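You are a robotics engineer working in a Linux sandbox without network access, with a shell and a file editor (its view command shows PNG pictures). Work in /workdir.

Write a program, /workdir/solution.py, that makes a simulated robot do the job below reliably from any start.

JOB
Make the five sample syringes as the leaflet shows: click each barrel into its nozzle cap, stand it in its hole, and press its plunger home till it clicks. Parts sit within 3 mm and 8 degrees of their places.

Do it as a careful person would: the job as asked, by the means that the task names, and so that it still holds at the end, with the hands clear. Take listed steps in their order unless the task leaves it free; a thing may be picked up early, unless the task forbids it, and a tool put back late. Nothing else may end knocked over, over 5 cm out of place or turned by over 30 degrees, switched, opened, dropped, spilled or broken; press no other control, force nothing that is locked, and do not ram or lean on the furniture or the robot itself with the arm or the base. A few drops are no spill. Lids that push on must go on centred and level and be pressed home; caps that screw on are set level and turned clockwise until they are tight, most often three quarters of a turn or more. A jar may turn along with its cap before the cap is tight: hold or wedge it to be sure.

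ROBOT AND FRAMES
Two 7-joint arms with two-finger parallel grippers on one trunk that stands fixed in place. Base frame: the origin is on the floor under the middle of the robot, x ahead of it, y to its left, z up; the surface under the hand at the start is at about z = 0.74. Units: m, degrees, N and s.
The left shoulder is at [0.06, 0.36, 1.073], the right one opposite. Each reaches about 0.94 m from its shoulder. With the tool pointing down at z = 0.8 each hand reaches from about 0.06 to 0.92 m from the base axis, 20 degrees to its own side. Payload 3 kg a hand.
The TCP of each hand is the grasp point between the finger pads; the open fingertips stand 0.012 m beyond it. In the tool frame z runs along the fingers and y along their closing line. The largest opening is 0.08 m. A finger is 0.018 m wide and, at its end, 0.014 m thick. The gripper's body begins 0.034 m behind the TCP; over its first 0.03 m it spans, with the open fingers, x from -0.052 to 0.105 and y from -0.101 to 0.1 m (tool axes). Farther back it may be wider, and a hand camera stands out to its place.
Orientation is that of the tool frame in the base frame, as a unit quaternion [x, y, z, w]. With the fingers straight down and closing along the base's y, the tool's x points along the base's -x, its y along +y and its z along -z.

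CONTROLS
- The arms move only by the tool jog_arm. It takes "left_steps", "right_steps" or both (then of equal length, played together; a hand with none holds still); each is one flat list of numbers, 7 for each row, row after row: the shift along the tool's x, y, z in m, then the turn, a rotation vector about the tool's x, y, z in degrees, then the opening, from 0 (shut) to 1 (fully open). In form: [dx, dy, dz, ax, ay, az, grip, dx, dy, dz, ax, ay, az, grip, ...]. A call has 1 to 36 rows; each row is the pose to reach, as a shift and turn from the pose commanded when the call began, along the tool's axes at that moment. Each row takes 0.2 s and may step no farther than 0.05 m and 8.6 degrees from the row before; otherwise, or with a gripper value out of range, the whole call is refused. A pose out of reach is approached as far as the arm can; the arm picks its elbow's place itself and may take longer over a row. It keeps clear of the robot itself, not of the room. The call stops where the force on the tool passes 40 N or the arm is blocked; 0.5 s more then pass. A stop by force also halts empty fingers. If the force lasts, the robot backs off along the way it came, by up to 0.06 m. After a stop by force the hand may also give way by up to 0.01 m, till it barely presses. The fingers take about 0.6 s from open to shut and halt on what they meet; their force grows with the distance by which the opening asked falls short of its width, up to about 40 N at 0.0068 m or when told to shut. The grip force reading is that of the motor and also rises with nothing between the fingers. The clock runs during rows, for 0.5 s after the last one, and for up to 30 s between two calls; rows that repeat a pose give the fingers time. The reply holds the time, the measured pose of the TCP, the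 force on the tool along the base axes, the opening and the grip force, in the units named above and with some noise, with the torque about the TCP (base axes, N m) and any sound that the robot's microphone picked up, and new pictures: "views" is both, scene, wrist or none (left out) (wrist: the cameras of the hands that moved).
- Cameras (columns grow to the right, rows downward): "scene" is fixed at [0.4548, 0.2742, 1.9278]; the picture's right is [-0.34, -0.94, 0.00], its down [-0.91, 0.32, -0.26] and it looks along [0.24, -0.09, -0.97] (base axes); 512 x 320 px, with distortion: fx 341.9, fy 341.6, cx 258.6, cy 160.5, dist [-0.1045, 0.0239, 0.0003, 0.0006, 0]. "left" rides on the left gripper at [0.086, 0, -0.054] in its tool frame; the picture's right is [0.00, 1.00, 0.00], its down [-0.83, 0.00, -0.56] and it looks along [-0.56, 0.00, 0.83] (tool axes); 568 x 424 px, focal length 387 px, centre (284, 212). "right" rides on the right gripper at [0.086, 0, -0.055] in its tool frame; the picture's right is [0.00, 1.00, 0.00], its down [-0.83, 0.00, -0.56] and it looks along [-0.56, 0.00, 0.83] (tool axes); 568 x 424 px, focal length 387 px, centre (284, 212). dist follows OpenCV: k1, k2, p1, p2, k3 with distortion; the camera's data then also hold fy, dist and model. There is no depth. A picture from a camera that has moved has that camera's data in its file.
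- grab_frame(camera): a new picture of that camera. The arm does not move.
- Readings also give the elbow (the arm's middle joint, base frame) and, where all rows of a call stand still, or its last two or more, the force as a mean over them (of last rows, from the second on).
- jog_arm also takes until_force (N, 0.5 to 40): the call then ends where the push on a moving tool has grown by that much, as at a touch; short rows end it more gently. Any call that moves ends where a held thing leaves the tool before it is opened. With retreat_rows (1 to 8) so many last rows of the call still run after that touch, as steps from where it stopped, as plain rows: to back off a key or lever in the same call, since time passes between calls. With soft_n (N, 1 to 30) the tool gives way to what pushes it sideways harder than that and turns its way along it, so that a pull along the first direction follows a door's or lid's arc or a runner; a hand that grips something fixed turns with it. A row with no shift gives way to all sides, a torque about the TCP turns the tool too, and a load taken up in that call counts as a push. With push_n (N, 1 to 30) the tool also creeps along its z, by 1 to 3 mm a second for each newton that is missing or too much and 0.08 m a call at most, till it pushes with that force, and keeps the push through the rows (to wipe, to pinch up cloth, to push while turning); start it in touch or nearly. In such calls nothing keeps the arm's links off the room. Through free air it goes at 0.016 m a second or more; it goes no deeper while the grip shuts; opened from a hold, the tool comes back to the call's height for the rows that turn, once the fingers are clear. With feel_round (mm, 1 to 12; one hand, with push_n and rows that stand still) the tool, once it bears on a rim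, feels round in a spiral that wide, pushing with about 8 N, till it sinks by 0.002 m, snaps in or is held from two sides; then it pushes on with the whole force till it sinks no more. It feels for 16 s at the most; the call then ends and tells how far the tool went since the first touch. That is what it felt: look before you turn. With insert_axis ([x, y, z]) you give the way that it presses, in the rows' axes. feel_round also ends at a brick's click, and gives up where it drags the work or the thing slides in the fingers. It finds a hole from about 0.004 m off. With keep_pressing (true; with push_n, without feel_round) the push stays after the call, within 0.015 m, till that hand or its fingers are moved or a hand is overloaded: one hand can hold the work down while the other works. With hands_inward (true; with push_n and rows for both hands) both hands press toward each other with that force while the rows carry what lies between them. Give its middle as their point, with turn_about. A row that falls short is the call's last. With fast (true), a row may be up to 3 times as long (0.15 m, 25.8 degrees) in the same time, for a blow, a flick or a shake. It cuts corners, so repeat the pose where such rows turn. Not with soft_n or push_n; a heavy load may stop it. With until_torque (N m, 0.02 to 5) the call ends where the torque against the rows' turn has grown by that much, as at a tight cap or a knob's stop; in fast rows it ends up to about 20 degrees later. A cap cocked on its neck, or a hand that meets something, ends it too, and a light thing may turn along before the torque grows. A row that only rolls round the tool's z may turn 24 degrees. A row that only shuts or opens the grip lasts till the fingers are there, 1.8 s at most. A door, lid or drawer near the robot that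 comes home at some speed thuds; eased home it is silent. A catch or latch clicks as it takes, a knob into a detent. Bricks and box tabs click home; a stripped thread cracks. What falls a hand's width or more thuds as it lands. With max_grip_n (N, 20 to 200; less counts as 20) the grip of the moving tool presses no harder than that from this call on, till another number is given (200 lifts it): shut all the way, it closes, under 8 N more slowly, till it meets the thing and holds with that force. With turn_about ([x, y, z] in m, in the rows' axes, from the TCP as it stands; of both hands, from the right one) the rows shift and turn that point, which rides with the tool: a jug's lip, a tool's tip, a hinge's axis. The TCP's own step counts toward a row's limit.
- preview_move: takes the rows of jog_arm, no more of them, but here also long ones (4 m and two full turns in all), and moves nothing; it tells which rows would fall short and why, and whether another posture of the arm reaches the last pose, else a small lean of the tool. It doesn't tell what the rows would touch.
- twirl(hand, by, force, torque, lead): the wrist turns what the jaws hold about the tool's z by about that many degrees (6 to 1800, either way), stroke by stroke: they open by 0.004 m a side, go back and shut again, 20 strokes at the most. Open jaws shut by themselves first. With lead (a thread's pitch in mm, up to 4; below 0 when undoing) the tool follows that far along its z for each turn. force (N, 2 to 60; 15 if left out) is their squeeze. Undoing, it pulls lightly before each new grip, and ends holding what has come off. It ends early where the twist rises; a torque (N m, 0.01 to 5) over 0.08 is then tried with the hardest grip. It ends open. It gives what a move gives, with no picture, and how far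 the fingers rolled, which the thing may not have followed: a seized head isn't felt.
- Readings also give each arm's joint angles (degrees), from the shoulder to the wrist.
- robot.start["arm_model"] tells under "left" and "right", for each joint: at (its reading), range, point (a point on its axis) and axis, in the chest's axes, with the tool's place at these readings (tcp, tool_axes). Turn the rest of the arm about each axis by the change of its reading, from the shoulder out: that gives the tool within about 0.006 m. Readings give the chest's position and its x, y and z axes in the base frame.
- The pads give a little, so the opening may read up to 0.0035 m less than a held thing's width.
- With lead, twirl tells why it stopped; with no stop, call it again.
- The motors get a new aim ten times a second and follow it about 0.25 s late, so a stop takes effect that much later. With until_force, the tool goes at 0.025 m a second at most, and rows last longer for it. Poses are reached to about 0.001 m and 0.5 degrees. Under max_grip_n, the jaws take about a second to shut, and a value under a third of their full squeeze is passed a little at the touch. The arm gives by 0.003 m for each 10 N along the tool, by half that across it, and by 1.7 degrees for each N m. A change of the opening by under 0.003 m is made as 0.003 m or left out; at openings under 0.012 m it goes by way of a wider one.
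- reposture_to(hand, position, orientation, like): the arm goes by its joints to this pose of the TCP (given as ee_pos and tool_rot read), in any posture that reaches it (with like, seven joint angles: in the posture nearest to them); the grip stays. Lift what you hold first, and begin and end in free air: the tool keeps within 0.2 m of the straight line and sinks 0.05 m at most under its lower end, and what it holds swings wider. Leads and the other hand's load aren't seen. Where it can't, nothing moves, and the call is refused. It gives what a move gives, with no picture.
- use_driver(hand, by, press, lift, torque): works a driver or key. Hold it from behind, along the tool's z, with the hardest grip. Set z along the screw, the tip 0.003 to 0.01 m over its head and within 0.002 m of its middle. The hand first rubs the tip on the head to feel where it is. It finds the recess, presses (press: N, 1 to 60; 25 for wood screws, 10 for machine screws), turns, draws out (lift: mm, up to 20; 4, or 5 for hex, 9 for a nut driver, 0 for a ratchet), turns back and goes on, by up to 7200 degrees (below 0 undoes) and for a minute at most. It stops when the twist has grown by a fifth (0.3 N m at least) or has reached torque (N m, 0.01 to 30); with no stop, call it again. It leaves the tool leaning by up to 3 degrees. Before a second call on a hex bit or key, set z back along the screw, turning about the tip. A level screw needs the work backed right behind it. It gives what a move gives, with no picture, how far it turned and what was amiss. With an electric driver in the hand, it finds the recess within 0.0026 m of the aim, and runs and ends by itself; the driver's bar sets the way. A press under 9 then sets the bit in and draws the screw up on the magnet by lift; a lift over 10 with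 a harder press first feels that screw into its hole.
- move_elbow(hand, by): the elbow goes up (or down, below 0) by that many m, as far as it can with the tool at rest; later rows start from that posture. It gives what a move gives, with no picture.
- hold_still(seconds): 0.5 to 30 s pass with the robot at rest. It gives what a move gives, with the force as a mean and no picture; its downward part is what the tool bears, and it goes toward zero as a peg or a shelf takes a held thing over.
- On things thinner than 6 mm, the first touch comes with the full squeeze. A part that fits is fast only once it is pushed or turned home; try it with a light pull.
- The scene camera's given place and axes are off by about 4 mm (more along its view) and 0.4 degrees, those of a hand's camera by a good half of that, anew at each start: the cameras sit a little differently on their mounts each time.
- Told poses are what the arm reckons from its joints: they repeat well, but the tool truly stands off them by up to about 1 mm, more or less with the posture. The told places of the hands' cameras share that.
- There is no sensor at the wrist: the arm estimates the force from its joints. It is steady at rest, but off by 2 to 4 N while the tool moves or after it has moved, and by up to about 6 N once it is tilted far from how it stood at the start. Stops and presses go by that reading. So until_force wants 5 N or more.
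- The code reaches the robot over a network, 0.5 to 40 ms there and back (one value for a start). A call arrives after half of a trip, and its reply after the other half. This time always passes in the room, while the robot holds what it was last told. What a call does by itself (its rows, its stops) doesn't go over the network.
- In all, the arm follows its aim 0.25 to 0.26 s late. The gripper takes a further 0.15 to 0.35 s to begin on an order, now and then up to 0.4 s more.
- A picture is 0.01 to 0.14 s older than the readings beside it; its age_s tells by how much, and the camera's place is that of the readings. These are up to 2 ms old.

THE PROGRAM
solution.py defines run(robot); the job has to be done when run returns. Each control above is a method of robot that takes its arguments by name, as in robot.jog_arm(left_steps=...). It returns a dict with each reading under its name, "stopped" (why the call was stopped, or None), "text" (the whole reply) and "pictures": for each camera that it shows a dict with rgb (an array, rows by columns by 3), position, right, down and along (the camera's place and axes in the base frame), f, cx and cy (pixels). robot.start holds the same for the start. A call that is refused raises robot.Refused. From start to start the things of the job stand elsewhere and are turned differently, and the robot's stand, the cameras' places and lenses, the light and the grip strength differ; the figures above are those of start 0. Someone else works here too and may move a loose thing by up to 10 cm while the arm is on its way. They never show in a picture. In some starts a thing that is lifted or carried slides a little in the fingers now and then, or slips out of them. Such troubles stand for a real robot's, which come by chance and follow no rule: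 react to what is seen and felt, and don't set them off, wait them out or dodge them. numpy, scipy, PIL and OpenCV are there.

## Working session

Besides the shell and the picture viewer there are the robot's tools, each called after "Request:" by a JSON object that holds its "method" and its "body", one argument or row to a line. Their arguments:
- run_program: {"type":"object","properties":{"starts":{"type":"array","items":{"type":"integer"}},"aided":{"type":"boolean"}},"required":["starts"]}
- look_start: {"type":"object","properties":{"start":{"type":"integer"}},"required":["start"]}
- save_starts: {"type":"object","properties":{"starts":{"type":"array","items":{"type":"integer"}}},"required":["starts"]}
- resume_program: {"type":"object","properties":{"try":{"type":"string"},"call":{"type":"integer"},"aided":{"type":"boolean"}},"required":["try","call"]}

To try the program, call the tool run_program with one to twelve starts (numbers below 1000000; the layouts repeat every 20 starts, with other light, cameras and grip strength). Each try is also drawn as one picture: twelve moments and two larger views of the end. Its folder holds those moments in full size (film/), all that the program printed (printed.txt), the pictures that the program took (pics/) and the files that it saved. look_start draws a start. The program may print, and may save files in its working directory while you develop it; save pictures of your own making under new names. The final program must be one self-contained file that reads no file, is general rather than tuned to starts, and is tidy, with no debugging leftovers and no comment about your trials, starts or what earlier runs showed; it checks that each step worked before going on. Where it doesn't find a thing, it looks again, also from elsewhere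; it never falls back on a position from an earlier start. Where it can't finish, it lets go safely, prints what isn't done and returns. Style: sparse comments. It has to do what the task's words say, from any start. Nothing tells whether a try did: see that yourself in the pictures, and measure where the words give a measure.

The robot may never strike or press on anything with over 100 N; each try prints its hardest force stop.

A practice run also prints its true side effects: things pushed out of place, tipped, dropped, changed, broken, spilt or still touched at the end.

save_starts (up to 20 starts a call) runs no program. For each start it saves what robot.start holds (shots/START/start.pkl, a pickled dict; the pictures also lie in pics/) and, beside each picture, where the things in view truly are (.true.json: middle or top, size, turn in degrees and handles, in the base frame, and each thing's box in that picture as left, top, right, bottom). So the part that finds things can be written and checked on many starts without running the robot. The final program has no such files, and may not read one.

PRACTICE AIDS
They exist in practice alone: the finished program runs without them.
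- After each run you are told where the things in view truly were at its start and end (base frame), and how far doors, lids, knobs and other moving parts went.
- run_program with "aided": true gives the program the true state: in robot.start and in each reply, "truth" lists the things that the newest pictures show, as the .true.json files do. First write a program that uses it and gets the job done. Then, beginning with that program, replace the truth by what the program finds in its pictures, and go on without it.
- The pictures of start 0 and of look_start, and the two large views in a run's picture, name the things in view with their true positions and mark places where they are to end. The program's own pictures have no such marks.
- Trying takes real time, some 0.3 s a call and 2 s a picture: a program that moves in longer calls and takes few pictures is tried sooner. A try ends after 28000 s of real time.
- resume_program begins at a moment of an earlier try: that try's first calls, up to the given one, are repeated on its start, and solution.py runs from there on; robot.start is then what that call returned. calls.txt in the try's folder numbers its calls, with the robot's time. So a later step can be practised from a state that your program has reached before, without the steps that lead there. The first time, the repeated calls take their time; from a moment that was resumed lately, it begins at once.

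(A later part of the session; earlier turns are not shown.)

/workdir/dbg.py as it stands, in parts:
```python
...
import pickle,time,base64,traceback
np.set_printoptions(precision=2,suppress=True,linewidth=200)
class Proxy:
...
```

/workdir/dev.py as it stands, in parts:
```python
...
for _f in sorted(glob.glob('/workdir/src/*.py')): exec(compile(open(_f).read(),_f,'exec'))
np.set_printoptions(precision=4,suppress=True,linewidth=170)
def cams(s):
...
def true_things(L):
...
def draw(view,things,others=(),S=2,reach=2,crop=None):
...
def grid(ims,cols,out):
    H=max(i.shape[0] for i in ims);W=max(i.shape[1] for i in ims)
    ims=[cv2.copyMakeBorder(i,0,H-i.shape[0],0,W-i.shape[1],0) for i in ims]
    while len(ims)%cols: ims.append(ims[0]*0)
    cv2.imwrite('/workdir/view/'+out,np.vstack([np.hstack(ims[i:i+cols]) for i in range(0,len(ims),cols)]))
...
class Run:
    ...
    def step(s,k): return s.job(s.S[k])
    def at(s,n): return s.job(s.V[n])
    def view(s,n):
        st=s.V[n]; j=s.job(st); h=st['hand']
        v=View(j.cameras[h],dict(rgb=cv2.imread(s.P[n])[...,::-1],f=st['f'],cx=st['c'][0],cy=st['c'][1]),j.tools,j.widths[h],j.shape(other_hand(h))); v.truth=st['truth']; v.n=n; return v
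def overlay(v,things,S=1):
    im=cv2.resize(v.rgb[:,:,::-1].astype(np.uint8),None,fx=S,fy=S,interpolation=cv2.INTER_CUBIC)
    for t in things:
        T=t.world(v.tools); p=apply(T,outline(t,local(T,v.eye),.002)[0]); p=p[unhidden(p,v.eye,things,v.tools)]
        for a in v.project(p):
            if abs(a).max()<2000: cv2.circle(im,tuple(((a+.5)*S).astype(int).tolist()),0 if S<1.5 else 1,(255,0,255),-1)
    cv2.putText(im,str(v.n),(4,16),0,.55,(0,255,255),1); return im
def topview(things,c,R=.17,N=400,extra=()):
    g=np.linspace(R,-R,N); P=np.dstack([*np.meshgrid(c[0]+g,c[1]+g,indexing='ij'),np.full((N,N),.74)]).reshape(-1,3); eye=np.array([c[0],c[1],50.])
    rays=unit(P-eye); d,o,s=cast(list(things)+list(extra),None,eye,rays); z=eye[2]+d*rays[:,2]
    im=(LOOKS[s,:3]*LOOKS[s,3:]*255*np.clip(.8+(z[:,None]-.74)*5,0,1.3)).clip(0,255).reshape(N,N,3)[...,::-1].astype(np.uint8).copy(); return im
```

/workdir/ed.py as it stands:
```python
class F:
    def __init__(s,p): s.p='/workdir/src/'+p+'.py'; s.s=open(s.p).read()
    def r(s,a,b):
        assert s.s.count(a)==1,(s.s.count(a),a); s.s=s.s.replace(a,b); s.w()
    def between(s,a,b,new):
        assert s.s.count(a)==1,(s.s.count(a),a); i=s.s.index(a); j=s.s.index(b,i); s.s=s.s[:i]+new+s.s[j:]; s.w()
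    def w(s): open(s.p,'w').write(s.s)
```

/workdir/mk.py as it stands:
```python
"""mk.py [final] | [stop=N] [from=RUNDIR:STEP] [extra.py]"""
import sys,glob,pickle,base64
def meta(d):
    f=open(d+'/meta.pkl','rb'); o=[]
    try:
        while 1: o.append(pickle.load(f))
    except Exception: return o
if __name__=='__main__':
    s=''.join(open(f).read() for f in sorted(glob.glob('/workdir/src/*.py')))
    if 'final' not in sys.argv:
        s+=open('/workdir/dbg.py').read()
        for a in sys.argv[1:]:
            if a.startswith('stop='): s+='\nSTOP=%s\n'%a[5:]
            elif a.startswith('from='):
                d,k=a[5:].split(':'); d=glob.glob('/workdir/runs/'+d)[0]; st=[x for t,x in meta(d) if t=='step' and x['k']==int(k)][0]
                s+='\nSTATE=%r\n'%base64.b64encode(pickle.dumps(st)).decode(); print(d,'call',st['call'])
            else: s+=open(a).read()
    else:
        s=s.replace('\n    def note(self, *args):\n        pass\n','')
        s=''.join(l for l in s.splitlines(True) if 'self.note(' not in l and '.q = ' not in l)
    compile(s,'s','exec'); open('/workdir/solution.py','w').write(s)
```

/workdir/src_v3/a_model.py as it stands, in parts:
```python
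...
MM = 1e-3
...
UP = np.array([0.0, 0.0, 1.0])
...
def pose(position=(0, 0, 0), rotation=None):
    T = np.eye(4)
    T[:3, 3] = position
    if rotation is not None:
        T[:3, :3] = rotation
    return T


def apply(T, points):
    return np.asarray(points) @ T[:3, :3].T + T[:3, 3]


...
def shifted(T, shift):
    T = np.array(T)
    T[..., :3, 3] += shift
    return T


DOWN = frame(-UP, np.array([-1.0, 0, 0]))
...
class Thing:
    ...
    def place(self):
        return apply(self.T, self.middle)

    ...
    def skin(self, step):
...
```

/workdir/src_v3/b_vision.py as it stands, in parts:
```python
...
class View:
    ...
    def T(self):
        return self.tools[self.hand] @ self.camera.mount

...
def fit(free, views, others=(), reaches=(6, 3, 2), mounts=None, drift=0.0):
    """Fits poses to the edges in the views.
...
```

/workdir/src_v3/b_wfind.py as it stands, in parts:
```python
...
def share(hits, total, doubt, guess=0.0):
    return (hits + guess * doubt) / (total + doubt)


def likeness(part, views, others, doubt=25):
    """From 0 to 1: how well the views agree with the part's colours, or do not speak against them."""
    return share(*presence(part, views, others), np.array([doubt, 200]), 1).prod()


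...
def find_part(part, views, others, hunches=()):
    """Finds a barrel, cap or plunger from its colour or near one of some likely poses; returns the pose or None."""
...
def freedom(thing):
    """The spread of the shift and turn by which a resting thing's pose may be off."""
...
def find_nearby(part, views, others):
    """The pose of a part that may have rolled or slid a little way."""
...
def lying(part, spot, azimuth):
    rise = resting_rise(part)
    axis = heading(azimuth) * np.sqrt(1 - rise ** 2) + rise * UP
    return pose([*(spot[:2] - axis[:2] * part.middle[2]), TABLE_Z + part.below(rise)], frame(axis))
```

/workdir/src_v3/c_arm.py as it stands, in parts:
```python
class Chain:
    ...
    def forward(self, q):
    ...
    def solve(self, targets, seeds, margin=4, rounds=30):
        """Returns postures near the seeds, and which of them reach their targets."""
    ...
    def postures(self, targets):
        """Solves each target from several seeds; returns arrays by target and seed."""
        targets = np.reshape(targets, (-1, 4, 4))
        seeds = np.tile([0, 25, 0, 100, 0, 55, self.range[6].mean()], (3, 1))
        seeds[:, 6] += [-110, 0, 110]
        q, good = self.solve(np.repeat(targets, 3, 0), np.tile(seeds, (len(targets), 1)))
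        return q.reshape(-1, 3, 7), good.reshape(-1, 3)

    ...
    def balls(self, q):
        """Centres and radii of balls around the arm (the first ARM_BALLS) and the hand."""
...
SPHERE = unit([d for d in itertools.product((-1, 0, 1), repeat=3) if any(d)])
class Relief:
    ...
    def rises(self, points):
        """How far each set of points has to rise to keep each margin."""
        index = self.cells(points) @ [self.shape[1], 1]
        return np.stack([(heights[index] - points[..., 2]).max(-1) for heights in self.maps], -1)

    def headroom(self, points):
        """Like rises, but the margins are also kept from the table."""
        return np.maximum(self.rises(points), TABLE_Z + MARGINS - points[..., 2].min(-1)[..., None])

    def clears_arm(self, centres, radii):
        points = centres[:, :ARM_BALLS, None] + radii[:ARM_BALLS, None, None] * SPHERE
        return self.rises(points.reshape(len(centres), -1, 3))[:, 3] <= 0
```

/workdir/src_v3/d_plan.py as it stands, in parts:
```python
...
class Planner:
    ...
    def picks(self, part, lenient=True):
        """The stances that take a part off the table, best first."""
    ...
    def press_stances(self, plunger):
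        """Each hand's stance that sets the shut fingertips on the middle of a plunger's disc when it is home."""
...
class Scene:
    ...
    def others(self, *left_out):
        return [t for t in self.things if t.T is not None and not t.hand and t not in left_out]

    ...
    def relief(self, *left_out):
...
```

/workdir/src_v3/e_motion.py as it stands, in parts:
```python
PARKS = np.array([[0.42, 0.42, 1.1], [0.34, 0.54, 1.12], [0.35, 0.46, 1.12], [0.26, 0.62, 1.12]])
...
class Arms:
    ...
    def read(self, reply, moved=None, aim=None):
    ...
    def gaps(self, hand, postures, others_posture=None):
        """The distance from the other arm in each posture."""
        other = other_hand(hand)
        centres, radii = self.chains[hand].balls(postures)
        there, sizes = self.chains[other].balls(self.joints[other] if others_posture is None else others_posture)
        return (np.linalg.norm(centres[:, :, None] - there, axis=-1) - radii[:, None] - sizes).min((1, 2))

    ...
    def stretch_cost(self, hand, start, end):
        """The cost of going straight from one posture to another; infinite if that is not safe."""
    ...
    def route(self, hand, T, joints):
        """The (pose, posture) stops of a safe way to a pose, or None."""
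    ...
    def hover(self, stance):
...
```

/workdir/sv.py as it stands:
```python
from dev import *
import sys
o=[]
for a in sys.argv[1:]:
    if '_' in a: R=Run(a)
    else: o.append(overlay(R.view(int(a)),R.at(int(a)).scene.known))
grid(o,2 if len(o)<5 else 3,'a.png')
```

```bash
cd /workdir; grep -m1 -B50 -A8 "no clear way" runs/021_start507/log.txt | cut -c1-170; echo =====; grep -m1 -B24 -A6 "SETBACK.*40 N" runs/021_start501/log.txt | cut -c1-170
```

```text
STEP 43 call 749 clock 1214.8 cpu 220 held None
  plan 0.5 5 ml plunger right 77 [ 0.79 -0.47  0.75] 
      c750 rep r [ 775.2 -492.1  907.8] F [0.5, -1.1, -0.3] w 0.0795   
      pic 143 right
      c753 rep r [ 805.4 -453.9  887.1] F [-1.2, -1.1, -0.8] w 0.0795   
      c754 rep r [ 805.6 -453.7  797.4] F [-1.4, -1.3, -1.8] w 0.0795   
      pic 144 right
      c757 jog r [ 805.5 -453.7  797.4] F [-1.6, -1.6, -1.6] w 0.0303   
      c758 jog r [ 804.9 -454.2  763.8] F [-0.1, -1.5, -1.8] w 0.0303 8  
      c759 jog r [ 804.5 -453.9  755.8] F [0.2, -1.4, -0.5] w 0.0303 8  
      c760 jog r [ 804.8 -453.7  755.7] F [0.6, -2.0, -0.3] w 0.0089   
      c761 jog r [ 804.5 -454.   783.4] F [-1.7, -1.3, -1.5] w 0.0089   
STEP 44 call 761 clock 1238.0 cpu 226 held 5 ml plunger
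      c762 rep r [ 804.4 -454.3  943.4] F [0.4, -1.0, -0.5] w 0.0089   
      c763 rep r [ 820.7 -213.4 1007.9] F [-0.4, -0.6, -1.3] w 0.0089   
      c764 rep r [ 681.7   32.6 1176.9] F [-1.1, -0.5, -0.3] w 0.0089   
      c765 rep r [723.9  59.4 926.1] F [-0.3, 1.0, -0.7] w 0.0089   
      pic 145 right
  hold 5 ml plunger q 0.51 foot [ 0.86  0.45 -0.88] ang 2.3 y -0.2
      c768 jog r [722.6  58.1 917.1] F [0.1, 0.2, 0.2] w 0.0089 8  
      c769 jog r [722.7  58.4 908.1] F [0.9, 0.0, -0.2] w 0.0089 8  
      pic 146 right
      c772 rep l [778.6 235.7 963.6] F [-0.9, 2.6, 2.3] w 0.0799   
      pic 147 left
  hold 5 ml plunger q 0.50 foot [-0.33  0.3   1.59] ang 3.9 y -0.1
  line 5 ml plunger 5 ml barrel [146, 147] corr [-5.62  1.78 -2.53] foot [-0.46  0.29  1.79] target [730.54  57.11 757.54] [-0.11  0.19]
      c775 jog r [717.4  59.7 905.4] F [1.3, -0.9, 0.0] w 0.0089 8  
      pic 148 right
      pic 149 left
  hold 5 ml plunger q 0.45 foot [-0.99  0.38  2.53] ang 4.9 y -0.2
  line 5 ml plunger 5 ml barrel [148, 149] corr [ 0.58  1.37 -0.08] foot [-0.71  0.44  2.02] target [731.27  58.72 757.64] [-0.16  0.13]
      c780 jog r [717.3  61.2 901.2] F [0.4, 0.2, -0.1] w 0.0089   
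      c781 jog r [717.6  61.5 897.7] F [0.6, 0.6, 0.5] w 0.0089   
      c782 jog r [718.   61.4 900.8] F [0.9, 0.3, -1.2] w 0.0089   
      c783 jog r [717.8  61.5 897.4] F [0.5, 1.4, 0.1] w 0.0089   
  aligned [0.12 0.   1.79] [-0.13  0.01]
      c784 jog r [717.8  62.5 888.9] F [1.0, 0.0, 2.6] w 0.0089 11  stopped in row 4 (right hand): the force on the tool changed by as much as was asked; the commanded po
      c786 jog r [717.8  61.8 888.5] F [0.4, -1.0, 0.4] w 0.0089 11  stopped in row 3 (right hand): the force on the tool changed by as much as was asked; the commanded p
      c788 jog r [717.1  60.8 891.4] F [0.4, -1.1, -0.3] w 0.0089   
      c789 jog r [717.5  61.6 871.2] F [3.8, -1.5, 4.0] w 0.0085 11  
      c790 jog r [717.6  61.1 865.7] F [4.9, 0.7, 9.1] w 0.0089 11  
      c791 jog r [717.8  60.9 865.7] F [3.6, 1.0, -0.9] w 0.0089   
      c792 jog r [718.   60.9 863.8] F [3.4, 0.7, 5.6] w 0.0089 11  
  inserted 5 ml plunger 0.0015 0.0262
      c793 jog r [718.1  61.  863.4] F [0.6, -0.9, -0.6] w 0.0488   
      c794 jog r [716.8  60.  876.8] F [0.2, 1.0, 0.1] w 0.0488   
      c795 jog r [716.9  60.3 918.3] F [0.3, 0.5, -0.2] w 0.0488   
      c796 jog r [716.9  60.3 918.3] F [0.5, 0.4, -0.3] w 0.0799   
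STEP 45 call 796 clock 1285.9 cpu 232 held None
      c797 rep l [ 419.9  420.6 1099.9] F [1.3, -1.1, 0.2] w 0.0799   
  SETBACK the right arm has no clear way
STEP 46 call 797 clock 1289.5 cpu 233 held None
  SETBACK the right arm has no clear way
STEP 47 call 797 clock 1289.5 cpu 235 held None
  SETBACK the right arm has no clear way
STEP 48 call 797 clock 1289.5 cpu 236 held None
  SETBACK the right arm has no clear way
STEP 49 call 797 clock 1289.5 cpu 237 held None
  SETBACK the right arm has no clear way
=====
  standing ('10 ml barrel', '', array([ 0.42, -0.29,  0.08]))
STEP 19 call 428 clock 694.9 cpu 132 held None
  plan 0.4 5 ml barrel left -90 [0.77 0.64 0.75] [0.68 0.61]
      c429 rep r [ 419.6 -420.  1099.8] F [-0.3, -0.1, -0.7] w 0.08   
      c430 rep l [777.9 156.  971.3] F [-0.6, -2.5, 6.6] w 0.08   
      c431 rep l [745.8 634.4 908.3] F [0.7, -2.2, 1.5] w 0.08   
      pic 89 left
      c434 rep l [771.  646.1 796.1] F [-1.6, -0.7, -1.5] w 0.08   
      pic 90 left
      c437 jog l [771.1 646.1 796.3] F [-1.6, -0.6, -1.7] w 0.0332   
      c438 jog l [770.8 645.8 762.1] F [0.2, 2.6, -0.5] w 0.0332 8  
      c439 jog l [771.  646.1 754.7] F [-1.4, 2.1, 0.6] w 0.0332 8  
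      c440 jog l [771.  646.1 754.6] F [-0.3, 1.2, 1.3] w 0.0133   
      c441 jog l [771.  646.3 782.9] F [0.2, 1.1, 0.6] w 0.0133   
STEP 20 call 441 clock 719.7 cpu 138 held 5 ml barrel
      pic 91 left
  hold 5 ml barrel q 0.80 foot [ 0.58 -0.18 -1.16] ang 0.2 y -0.1
      c444 rep l [735.  646.8 877. ] F [0.7, 0.8, -0.7] w 0.0133   
      c445 rep l [660.7 648.7 794.8] F [0.3, 0.6, 1.8] w 0.0133   
      pic 92 left
  hold 5 ml barrel q 0.88 foot [ 0.52 -0.19 -1.22] ang 0.4 y -0.1
      c448 jog l [660.1 648.7 761.9] F [0.2, 0.0, -0.3] w 0.0133 6  
      c449 jog l [659.7 648.1 753.9] F [0.8, 1.7, 1.6] w 0.0133 6  
      c450 jog l [659.7 648.2 752.8] F [0.5, -1.3, -0.3] w 0.0375   stopped in row 1 (left hand): the force on the tool passed its limit at 40 N (the readings are from af
  SETBACK stopped in row 1 (left hand): the force on the tool passed its limit at 40 N (the readings are from after the stop); the commanded pose is now the measured one
STEP 21 call 451 clock 732.6 cpu 139 held None
  plan 0.2 5 ml barrel left 45 [0.66 0.65 0.75] 
      c452 jog l [659.8 648.3 767.9] F [-0.5, -0.1, -0.3] w 0.0372   
      c453 jog l [659.5 648.1 805.4] F [0.1, 2.2, -0.3] w 0.0372   
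      c454 rep l [623.  484.4 909.1] F [0.1, 0.6, 1.0] w 0.0372   
      c455 jog l [623.2 484.7 909.2] F [0.5, 1.5, -0.5] w 0.08   
```

```bash
cd /workdir && export OMP_NUM_THREADS=1 && cat > t1.py <<'E'
from dev import *
R=Run('021_start501'); j=R.step(21); print(j.tools['left'])
R=Run('021_start507'); j=R.step(46); h='right'
print(j.tools[h],j.joints[h],j.chains[h].range.T)
rel=j.scene.relief(); ch=j.chains[h]
print(rel.headroom(apply(j.tools[h],j.skin(h))), rel.headroom(apply(ch.forward(j.joints[h])[0][0],j.skin(h))), rel.clears_arm(*ch.balls(j.joints[h])))
c,r=ch.balls(j.joints[h]); print(c[0,:7]); print([rel.rises(c[0,k]+r[k]*SPHERE)[3] for k in range(7)])
for up in (.02,.04,.09,.16):
    q,ok=ch.solve(shifted(j.tools[h],up*UP),j.joints[h]); print(up,ok,q,j.stretch_cost(h,j.joints[h],q[0]),rel.clears_arm(*ch.balls(np.linspace(j.joints[h],q[0],6))))
E
python t1.py
```

```text
[[-0.5   0.87 -0.04  0.66]
 [ 0.86  0.5   0.07  0.65]
 [ 0.08  0.   -1.    0.75]
 [ 0.    0.    0.    1.  ]]
[[-0.14  0.22  0.97  0.72]
 [ 0.03  0.98 -0.22  0.06]
 [-0.99 -0.   -0.14  0.92]
 [ 0.    0.    0.    1.  ]] [ 93.6  92.4 -79.2  96.2  -9.5   9.6 104.4] [[-164.  -99. -164.    6. -164.  -33. -209.]
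 [ 164.   99.  164.  174.  164.  179.  119.]]
[-0.04 -0.04 -0.03 -0.02 -0.01 -0.  ] [-0.04 -0.04 -0.02 -0.02 -0.01 -0.  ] [ True]
[[ 0.12 -0.04  1.04]
 [ 0.21  0.04  1.02]
 [ 0.31  0.03  1.01]
 [ 0.39  0.02  0.94]
 [ 0.41  0.04  1.04]
 [ 0.49  0.01  0.91]
 [ 0.51  0.03  1.03]]
[np.float64(-0.20331601778360942), np.float64(-0.21291441655519394), np.float64(-0.18474910304698333), np.float64(-0.13869804200055258), np.float64(-0.2344695370769927), np.float64(-0.10595557898469798), np.float64(-0.2149193965365136)]
0.02 [ True] [[ 93.84  89.82 -79.64  97.17 -11.64   9.29 104.  ]] 43.56295719506974 [ True  True  True  True  True  True]
0.04 [ True] [[ 94.08  87.42 -80.15  97.94 -13.03   9.14 103.01]] 46.60141940248742 [ True  True  True  True  True  True]
0.09 [ True] [[ 94.53  81.15 -81.37  99.09 -17.23   9.36 100.96]] 54.5614428818205 [ True  True  True  True  True  True]
0.16 [ True] [[ 94.7   70.9  -82.23  98.62 -26.85  11.57 100.45]] 68.2649665708803 [ True  True  True  True  True  True]
```

```bash
cd /workdir && export OMP_NUM_THREADS=1 && cat > t1.py <<'E'
from dev import *
R=Run('021_start507'); j=R.step(46); h='right'
rel=j.scene.relief(); ch=j.chains[h]
print(j.gaps(h,j.joints[h]))
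for s in j.planner.press_stances(j.by['5 ml plunger']):
    print(s.hand,s.cost,s.joints,s.hover[:3,3]); r=j.route(s.hand,s.hover,s.joints); print(r and [x[1] for x in r])
poses = np.array([pose(p * [1, -1, 1], DOWN) for p in PARKS]); q,c=j.planner.postures(h,poses,rel); print(q,c); r=j.route(h,poses[0],q[0]); print(r and [x[1] for x in r])
E
python t1.py; grep REFUSED runs/021_start507/log.txt | cut -c1-250 | uniq -c | head; grep -c REFUSED runs/0{19,20,21}_*/log.txt | grep -v ":0"
```

```text
[0.21]
left 0.2452638226003162 [ 24.3   42.04  -0.04  77.61   0.02  60.35 -95.73] [0.73 0.06 0.93]
None
right 0.4519875861690834 [ 34.73  43.48   0.46  81.65 -44.26  39.56  81.16] [0.73 0.06 0.93]
None
[[ -8.66 -34.08  -0.73 147.04  -0.44  67.04  -9.08]
 [-29.24 -41.23  -2.92 148.86  -2.02  72.35 -30.82]
 [-17.86 -46.68  -0.96 152.12  -0.72  74.56 -18.32]
 [-46.4  -42.35  -5.   149.46  -3.53  72.81 -49.05]] [0.07 0.11 0.14 0.14]
None
runs/020_start403/log.txt:1
runs/020_start405/log.txt:1
runs/020_start410/log.txt:3
runs/020_start412/log.txt:1
runs/020_start416/log.txt:1
runs/021_start503/log.txt:2
runs/021_start517/log.txt:2
```

```bash
cd /workdir && export OMP_NUM_THREADS=1 && python - <<'E'
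from ed import F
F('e_motion').r("""        postures = np.array([q for _, q in stops])
        costs, checked""","""        raised = np.vstack([np.linspace(here, joints, 5) - [0, angle, 0, 0, 0, 0, 0] for angle in (15, 40)])
        stops += [(V, q) for V, q in zip(chain.forward(raised)[0], raised) if q[1] > -60]
        postures = np.array([q for _, q in stops])
        costs, checked""")
E
time python t1.py; grep -h -B2 -A2 REFUSED runs/020_start410/log.txt | cut -c1-250
```

```text
[0.21]
left 0.2452638226003162 [ 24.3   42.04  -0.04  77.61   0.02  60.35 -95.73] [0.73 0.06 0.93]
None
right 0.4519875861690834 [ 34.73  43.48   0.46  81.65 -44.26  39.56  81.16] [0.73 0.06 0.93]
[array([ 78.88,  40.17, -59.28,  92.56, -18.19,  17.09,  98.59]), array([ 34.73,  43.48,   0.46,  81.65, -44.26,  39.56,  81.16])]
[[ -8.66 -34.08  -0.73 147.04  -0.44  67.04  -9.08]
 [-29.24 -41.23  -2.92 148.86  -2.02  72.35 -30.82]
 [-17.86 -46.68  -0.96 152.12  -0.72  74.56 -18.32]
 [-46.4  -42.35  -5.   149.46  -3.53  72.81 -49.05]] [0.07 0.11 0.14 0.14]
[array([ 42.47, -10.84, -39.96, 121.62,  -4.97,  38.32,  47.66]), array([ -8.66, -34.08,  -0.73, 147.04,  -0.44,  67.04,  -9.08])]
      c110 rep r [ 419.8 -420.  1100.2] F [0.0, -0.4, -1.0] w 0.08   
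      c111 jog l [821.3  17.3 945.3] F [-0.2, 2.7, -1.0] w 0.025   
   REFUSED reposture_to it found no way there; nothing moved
      c112 rep l [861.5  61.3 955.4] F [-0.7, 1.4, -0.7] w 0.025   
   REFUSED reposture_to it found no way there; nothing moved
   REFUSED reposture_to it found no way there; nothing moved
      c113 rep l [805.2 138.8 959. ] F [-0.8, 0.7, 0.8] w 0.025   
      c114 rep l [ 689.1   41.3 1088.7] F [-1.4, 2.6, -0.3] w 0.025   
real	0m2.482s
user	0m2.264s
sys	0m0.211s
```

```bash
cd /workdir && export OMP_NUM_THREADS=1 && cat > t2.py <<'E'
from dev import *
o=[]
for n,name in(('021_start512','20 ml plunger'),('021_start515','30 ml plunger'),('021_start509','20 ml plunger'),('021_start503','20 ml plunger')):
    R=Run(n); L=open(R.d+'/log.txt').read().split('STEP ')
    k=int([b for b in L if 'no way to take the '+name in b][0].split()[0]); j=R.step(k); p=j.by[name]; print(n,k,p.place,p.T[:3,2],[(s.hand,round(s.cost,1),round(s.grip.angle),s.grip.skew) for s in j.planner.picks(p)][:5])
    o.append(topview(j.scene.known,p.place))
grid(o,4,'a.png')
E
python t2.py
```

```text
021_start512 48 [ 0.78 -0.04  0.75] [ 0.27 -0.96  0.04] []
021_start515 43 [ 0.91 -0.21  0.75] [-0.8   0.6   0.04] []
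021_start509 56 [ 0.99 -0.35  0.75] [0.97 0.22 0.04] []
021_start503 47 [0.6  0.12 0.77] [-1.   -0.08  0.01] []
```

View /workdir/view/a.png

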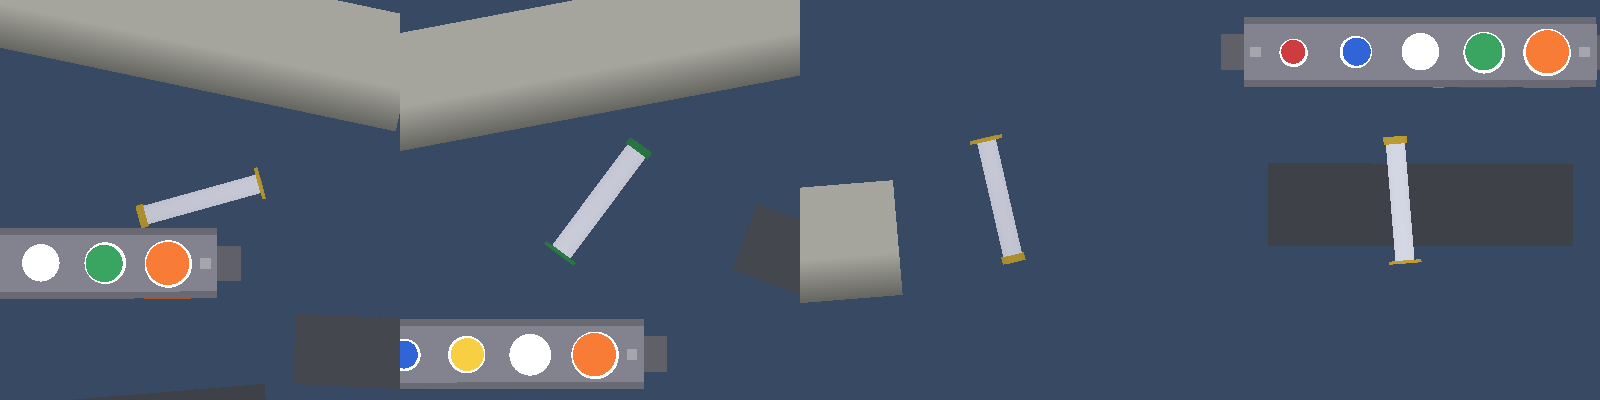

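```bash
cd /workdir && grep -A60 "INJECT drop 60 ml plunger" runs/021_start500/log.txt | grep -v " rep " | cut -c1-150 | tail -32; echo ====; grep -m1 -B24 "met something on its way" runs/021_start509/log.txt | cut -c1-150
```

```text
      c690 jog r [ 644.1  -79.9 1049.3] F [-0.5, 2.5, 0.1] w 0.08   
      pic 133 right
      pic 134 right
STEP 31 call 695 clock 1110.6 cpu 208 held None
  plan 2.1 60 ml plunger right -90 [ 0.71 -0.2   0.77] [ 0.75 -0.38]
      pic 135 right
      pic 136 right
      c704 jog r [ 710.6 -192.5  869.8] F [-2.1, 2.1, -0.3] w 0.0448   
      c705 jog r [ 710.4 -193.1  829.3] F [-1.7, 1.4, 1.2] w 0.0448 8  
      c706 jog r [ 710.6 -192.6  789.5] F [-3.0, 2.4, 1.2] w 0.0448 8  
      c707 jog r [ 710.6 -192.6  774.5] F [-1.1, 2.1, 0.9] w 0.0448 8  
      c708 jog r [ 711.1 -192.8  766. ] F [-1.8, 2.2, 1.9] w 0.0448 8  
      c709 jog r [ 711.1 -192.8  766. ] F [-1.5, 2.6, 1.0] w 0.0245   
      c710 jog r [ 711.2 -192.5  781.5] F [-3.7, 0.5, 0.4] w 0.0245   
      c711 jog r [ 710.3 -192.9  866.2] F [-3.3, 0.8, 0.9] w 0.0245   
STEP 32 call 711 clock 1161.5 cpu 232 held 60 ml plunger
      pic 137 right
  hold 60 ml plunger q 0.10 foot [0. 0. 0.] ang -0.0 y -0.0
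      pic 138 left
  hold 60 ml plunger q 0.30 foot [ 1.37 -0.15 -2.85] ang -3.6 y 0.1
  SETBACK the 60 ml plunger is not seen in the fingers
STEP 33 call 716 clock 1166.8 cpu 236 held 60 ml plunger
      pic 139 right
  hold 60 ml plunger q 0.11 foot [ 1.97 -0.01  0.33] ang -0.1 y -0.0
      pic 140 left
  hold 60 ml plunger q 0.30 foot [ 0.71 -0.17 -2.15] ang -4.0 y 0.2
  SETBACK the 60 ml plunger slipped out of the fingers
STEP 34 call 726 clock 1192.2 cpu 243 held None
      c731 jog r [ 635.4 -320.3 1098.6] F [0.7, 3.1, -0.4] w 0.0798   
      pic 141 right
      pic 142 right
      pic 143 right
====
      c665 jog r [ 835.1 -199.2  768.5] F [0.8, 1.5, -0.2] w 0.0449 8  
      c666 jog r [ 835.6 -199.   760.7] F [-0.1, 1.0, 1.4] w 0.0449 8  
      c667 jog r [ 835.4 -198.9  760.7] F [0.0, 1.4, 1.4] w 0.0252   
      c668 jog r [ 835.  -199.   775.4] F [-0.1, -0.4, -0.6] w 0.0252   
      c669 jog r [ 835.6 -199.5  861.7] F [1.6, -0.5, -1.0] w 0.0252   
STEP 35 call 669 clock 1165.1 cpu 300 held 60 ml plunger
      pic 124 right
  hold 60 ml plunger q 0.10 foot [0. 0. 0.] ang 0.0 y 0.0
      c672 rep l [788.1  68.4 925.9] F [-1.7, -1.1, -0.8] w 0.08   
      pic 125 left
  hold 60 ml plunger q 0.62 foot [-2.52  0.11  0.53] ang -0.5 y -0.1
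      c675 rep l [ 420.1  419.9 1100.1] F [-0.3, 0.7, -1.1] w 0.08   
      c676 rep r [ 835.1 -199.5  901.8] F [0.2, -0.2, -0.6] w 0.0252   
      c677 rep r [ 771.4 -360.2  913.7] F [1.3, 0.5, -2.3] w 0.0252   
      c678 rep r [ 631.6 -475.2  912.1] F [0.7, -0.5, -1.3] w 0.0252   
      c679 rep r [ 631.4 -475.5  821.4] F [-0.6, 0.8, -0.1] w 0.0252   
      pic 126 right
  hold 60 ml plunger q 0.10 foot [-2.52  0.    0.53] ang -0.5 y 0.0
      c682 rep l [ 439.9 -135.8  984.7] F [0.3, 0.9, -0.3] w 0.08   
      c683 rep l [ 449.5 -409.3  869.1] F [0.4, 1.6, -1.9] w 0.08   
      pic 127 left
  hold 60 ml plunger q 0.67 foot [-0.95  0.32  1.07] ang -0.6 y -0.1
      c686 jog r [ 631.9 -475.5  816.7] F [-0.4, 0.5, -0.5] w 0.0252 6  stopped in row 3 (right hand): the force on the tool changed by as much as was
      c688 jog r [ 633.1 -476.3  816.5] F [0.7, 0.1, 1.4] w 0.0252 6  stopped in row 3 (right hand): the force on the tool changed by as much as was a
  SETBACK the 60 ml plunger met something on its way down
```

```bash
cd /workdir && python sv.py 021_start500 136 137 138 021_start509 125 126 127;  grep -A12 "pic 140 left" runs/021_start500/log.txt | cut -c1-150
```

```text
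      pic 140 left
  hold 60 ml plunger q 0.30 foot [ 0.71 -0.17 -2.15] ang -4.0 y 0.2
      c721 rep l [ 420.1  420.2 1099.8] F [1.8, 1.5, 0.2] w 0.0796   
      c722 rep r [ 710.2 -192.8  906. ] F [-1.2, 1.7, 0.5] w 0.0245   
      c723 rep r [ 706.7 -218.   912.5] F [-0.3, 2.1, -0.9] w 0.0245   
      c724 rep r [ 708.2 -240.9  938.6] F [-1.6, 2.3, -0.2] w 0.0243   
      c725 rep r [ 708.1 -241.3  849.5] F [-1.4, 1.8, 2.7] w 0.0243   
  SETBACK the 60 ml plunger slipped out of the fingers
STEP 34 call 726 clock 1192.2 cpu 243 held None
      c727 rep r [ 707.4 -240.9  849.1] F [-2.8, 0.8, 2.4] w 0.0   stopped (right hand): the held thing left the tool; the commanded pose is now the m
      c729 rep r [ 707.3 -241.8  888.7] F [-1.8, 0.0, 0.3] w 0.0   
      c730 rep r [ 635.6 -320.3 1098.5] F [0.4, 2.9, -0.9] w 0.0   
      c731 jog r [ 635.4 -320.3 1098.6] F [0.7, 3.1, -0.4] w 0.0798   
```

View /workdir/view/a.png

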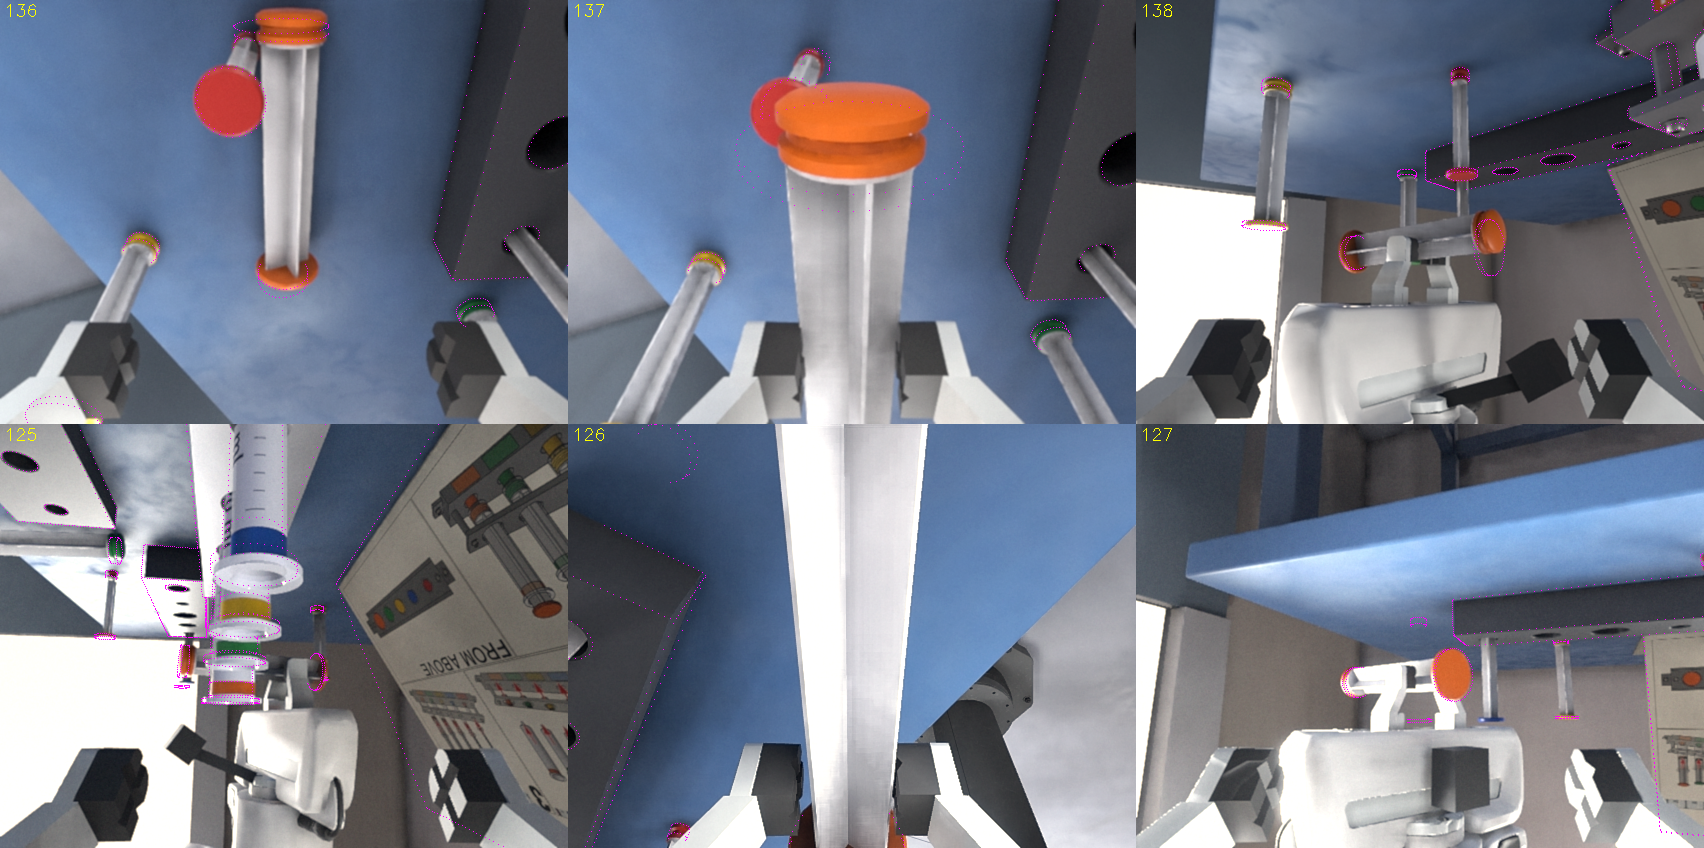

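```bash
cd /workdir && export OMP_NUM_THREADS=1 && cat > t3.py <<'E'
from dev import *
R=Run('021_start500'); j=R.step(31); p=j.by['60 ml plunger']; print(p.place,p.T[:3,2])
print([ (t['centre'],t['tilt']) for t in R.V[135]['truth'] if t['name']=='plunger' and t['size'][2]>.13])
oth=j.scene.others(p)
for ns in ([131,132,133,134],[135],[135,136]):
    V=[R.view(n) for n in ns]
    flat=lying(p,p.place,np.degrees(np.arctan2(p.T[1,2],p.T[0,2])))
    for T in (p.T,flat):
        t=p.at(T); met=fit({t:freedom(t)},V,oth,(7,4,2))[t]; print(ns,t.place,met,share(*met,6),likeness(t,V,oth))
    T=find_part(p,V,oth); print(' find',T is not None and p.at(T).place,'nearby',p.at(find_nearby(p,V,oth)).place)
E
sed -i 's/precision=4/precision=3/' dev.py; sed -i 's/np.set_printoptions(precision=2,/np.set_printoptions(precision=3,/' dbg.py; python t3.py
```

```text
[ 0.708 -0.195  0.767] [ 0.395  0.918 -0.024]
[([0.713, -0.197, 0.756], 88)]
[131, 132, 133, 134] [ 0.708 -0.195  0.767] [29.224 85.   ] 0.32114763064989316 0.7554958081169852
[131, 132, 133, 134] [ 0.709 -0.197  0.756] [21.214 91.   ] 0.2187039764359352 0.6723042686134723
 find [ 0.708 -0.195  0.767] nearby [ 0.708 -0.195  0.767]
[135] [ 0.708 -0.198  0.766] [17.953 45.   ] 0.35201845444059976 0.5337394830332094
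[135] [ 0.708 -0.197  0.756] [16.895 45.   ] 0.33126934984520123 0.6190353160428678
 find False nearby [ 0.708 -0.198  0.766]
[135, 136] [ 0.709 -0.195  0.766] [25.181 97.   ] 0.24447493081937996 0.5218675784033019
[135, 136] [ 0.708 -0.196  0.756] [19.976 93.   ] 0.20177916978069535 0.587136693156769
 find [ 0.712 -0.198  0.76 ] nearby [ 0.709 -0.195  0.766]
```

```bash
cd /workdir && export OMP_NUM_THREADS=1 && python - <<'E'
from ed import F
f=F('b_wfind')
f.r('''    """The pose of a part that may have rolled or slid a little way."""''','''    """The pose of a part that may have rolled or slid a little way, or sunk flat onto the table."""''')
f.r("""    trials = [part.at(shifted(part.T, [x, y, 0])) for x, y in itertools.product(np.arange(-3, 4) * 5.5 * MM, repeat=2)]
    results = []
    for trial in [part.at(part.T)] + sorted(trials, key=support)[-3:]:
        met = fit({trial: freedom(part)}, views, others, (7, 4, 2))[trial]
""","""    trials, results = [part.at(part.T)], []
    shifts = [(x, y, 0) for x, y in itertools.product(np.arange(-3, 4) * 5.5 * MM, repeat=2)]
    propped = abs(part.T[2, 2]) < 0.5 and part.place[2] > part.at(flattened(part)).place[2] + 1 * MM
    for T in [part.T] + [flattened(part)] * bool(propped):
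        trials += sorted((part.at(shifted(T, shift)) for shift in shifts), key=support)[-3:]
    for trial in trials:
        met = fit({trial: freedom(trial)}, views, others, (7, 4, 2))[trial]
""")
f.r("""    flat = lying(part, part.place, np.degrees(np.arctan2(axis[1], axis[0])))
""","""    flat = flattened(part)
""")
f.r("""def lying(part, spot, azimuth):""","""def flattened(part):
    return lying(part, part.place, np.degrees(np.arctan2(part.T[1, 2], part.T[0, 2])))


def lying(part, spot, azimuth):""")
E
cat ed.py; python t3.py
```

```text
class F:
    def __init__(s,p): s.p='/workdir/src/'+p+'.py'; s.s=open(s.p).read()
    def r(s,a,b):
        assert s.s.count(a)==1,(s.s.count(a),a); s.s=s.s.replace(a,b); s.w()
    def between(s,a,b,new):
        assert s.s.count(a)==1,(s.s.count(a),a); i=s.s.index(a); j=s.s.index(b,i); s.s=s.s[:i]+new+s.s[j:]; s.w()
    def w(s): open(s.p,'w').write(s.s)
[ 0.708 -0.195  0.767] [ 0.395  0.918 -0.024]
[([0.713, -0.197, 0.756], 88)]
[131, 132, 133, 134] [ 0.708 -0.195  0.767] [29.224 85.   ] 0.32114763064989316 0.7554958081169852
[131, 132, 133, 134] [ 0.709 -0.197  0.756] [21.214 91.   ] 0.2187039764359352 0.6723042686134723
 find [ 0.708 -0.195  0.767] nearby [ 0.708 -0.195  0.767]
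[135] [ 0.708 -0.198  0.766] [17.953 45.   ] 0.35201845444059976 0.5337394830332094
[135] [ 0.708 -0.197  0.756] [16.895 45.   ] 0.33126934984520123 0.6190353160428678
 find False nearby [ 0.708 -0.198  0.766]
[135, 136] [ 0.709 -0.195  0.766] [25.181 97.   ] 0.24447493081937996 0.5218675784033019
[135, 136] [ 0.708 -0.196  0.756] [19.976 93.   ] 0.20177916978069535 0.587136693156769
 find [ 0.712 -0.198  0.76 ] nearby [ 0.709 -0.195  0.766]
```

```bash
cd /workdir && export OMP_NUM_THREADS=1 && cat >> t3.py <<'E'
t=true_things([t for t in R.V[135]['truth'] if t['name']=='plunger'])['60 ml plunger']; print(t.place,t.T[:3,2])
V=[R.view(135),R.view(136)]; t=p.at(flattened(t)); ims=[draw(v,[t],oth) for v in V]; met=fit({t:freedom(t)},V,oth,(7,4,2))[t]; print(t.place,t.T[:3,2],met,likeness(t,V,oth))
grid([i[:700,300:900] for i in ims+[overlay(V[0],[t],2)]],3,'a.png')
E
python t3.py | tail -2
```

```text
[ 0.713 -0.197  0.756] [0.292 0.956 0.035]
[ 0.712 -0.198  0.756] [0.304 0.952 0.031] [15.877 94.   ] 0.6813115617868728
```

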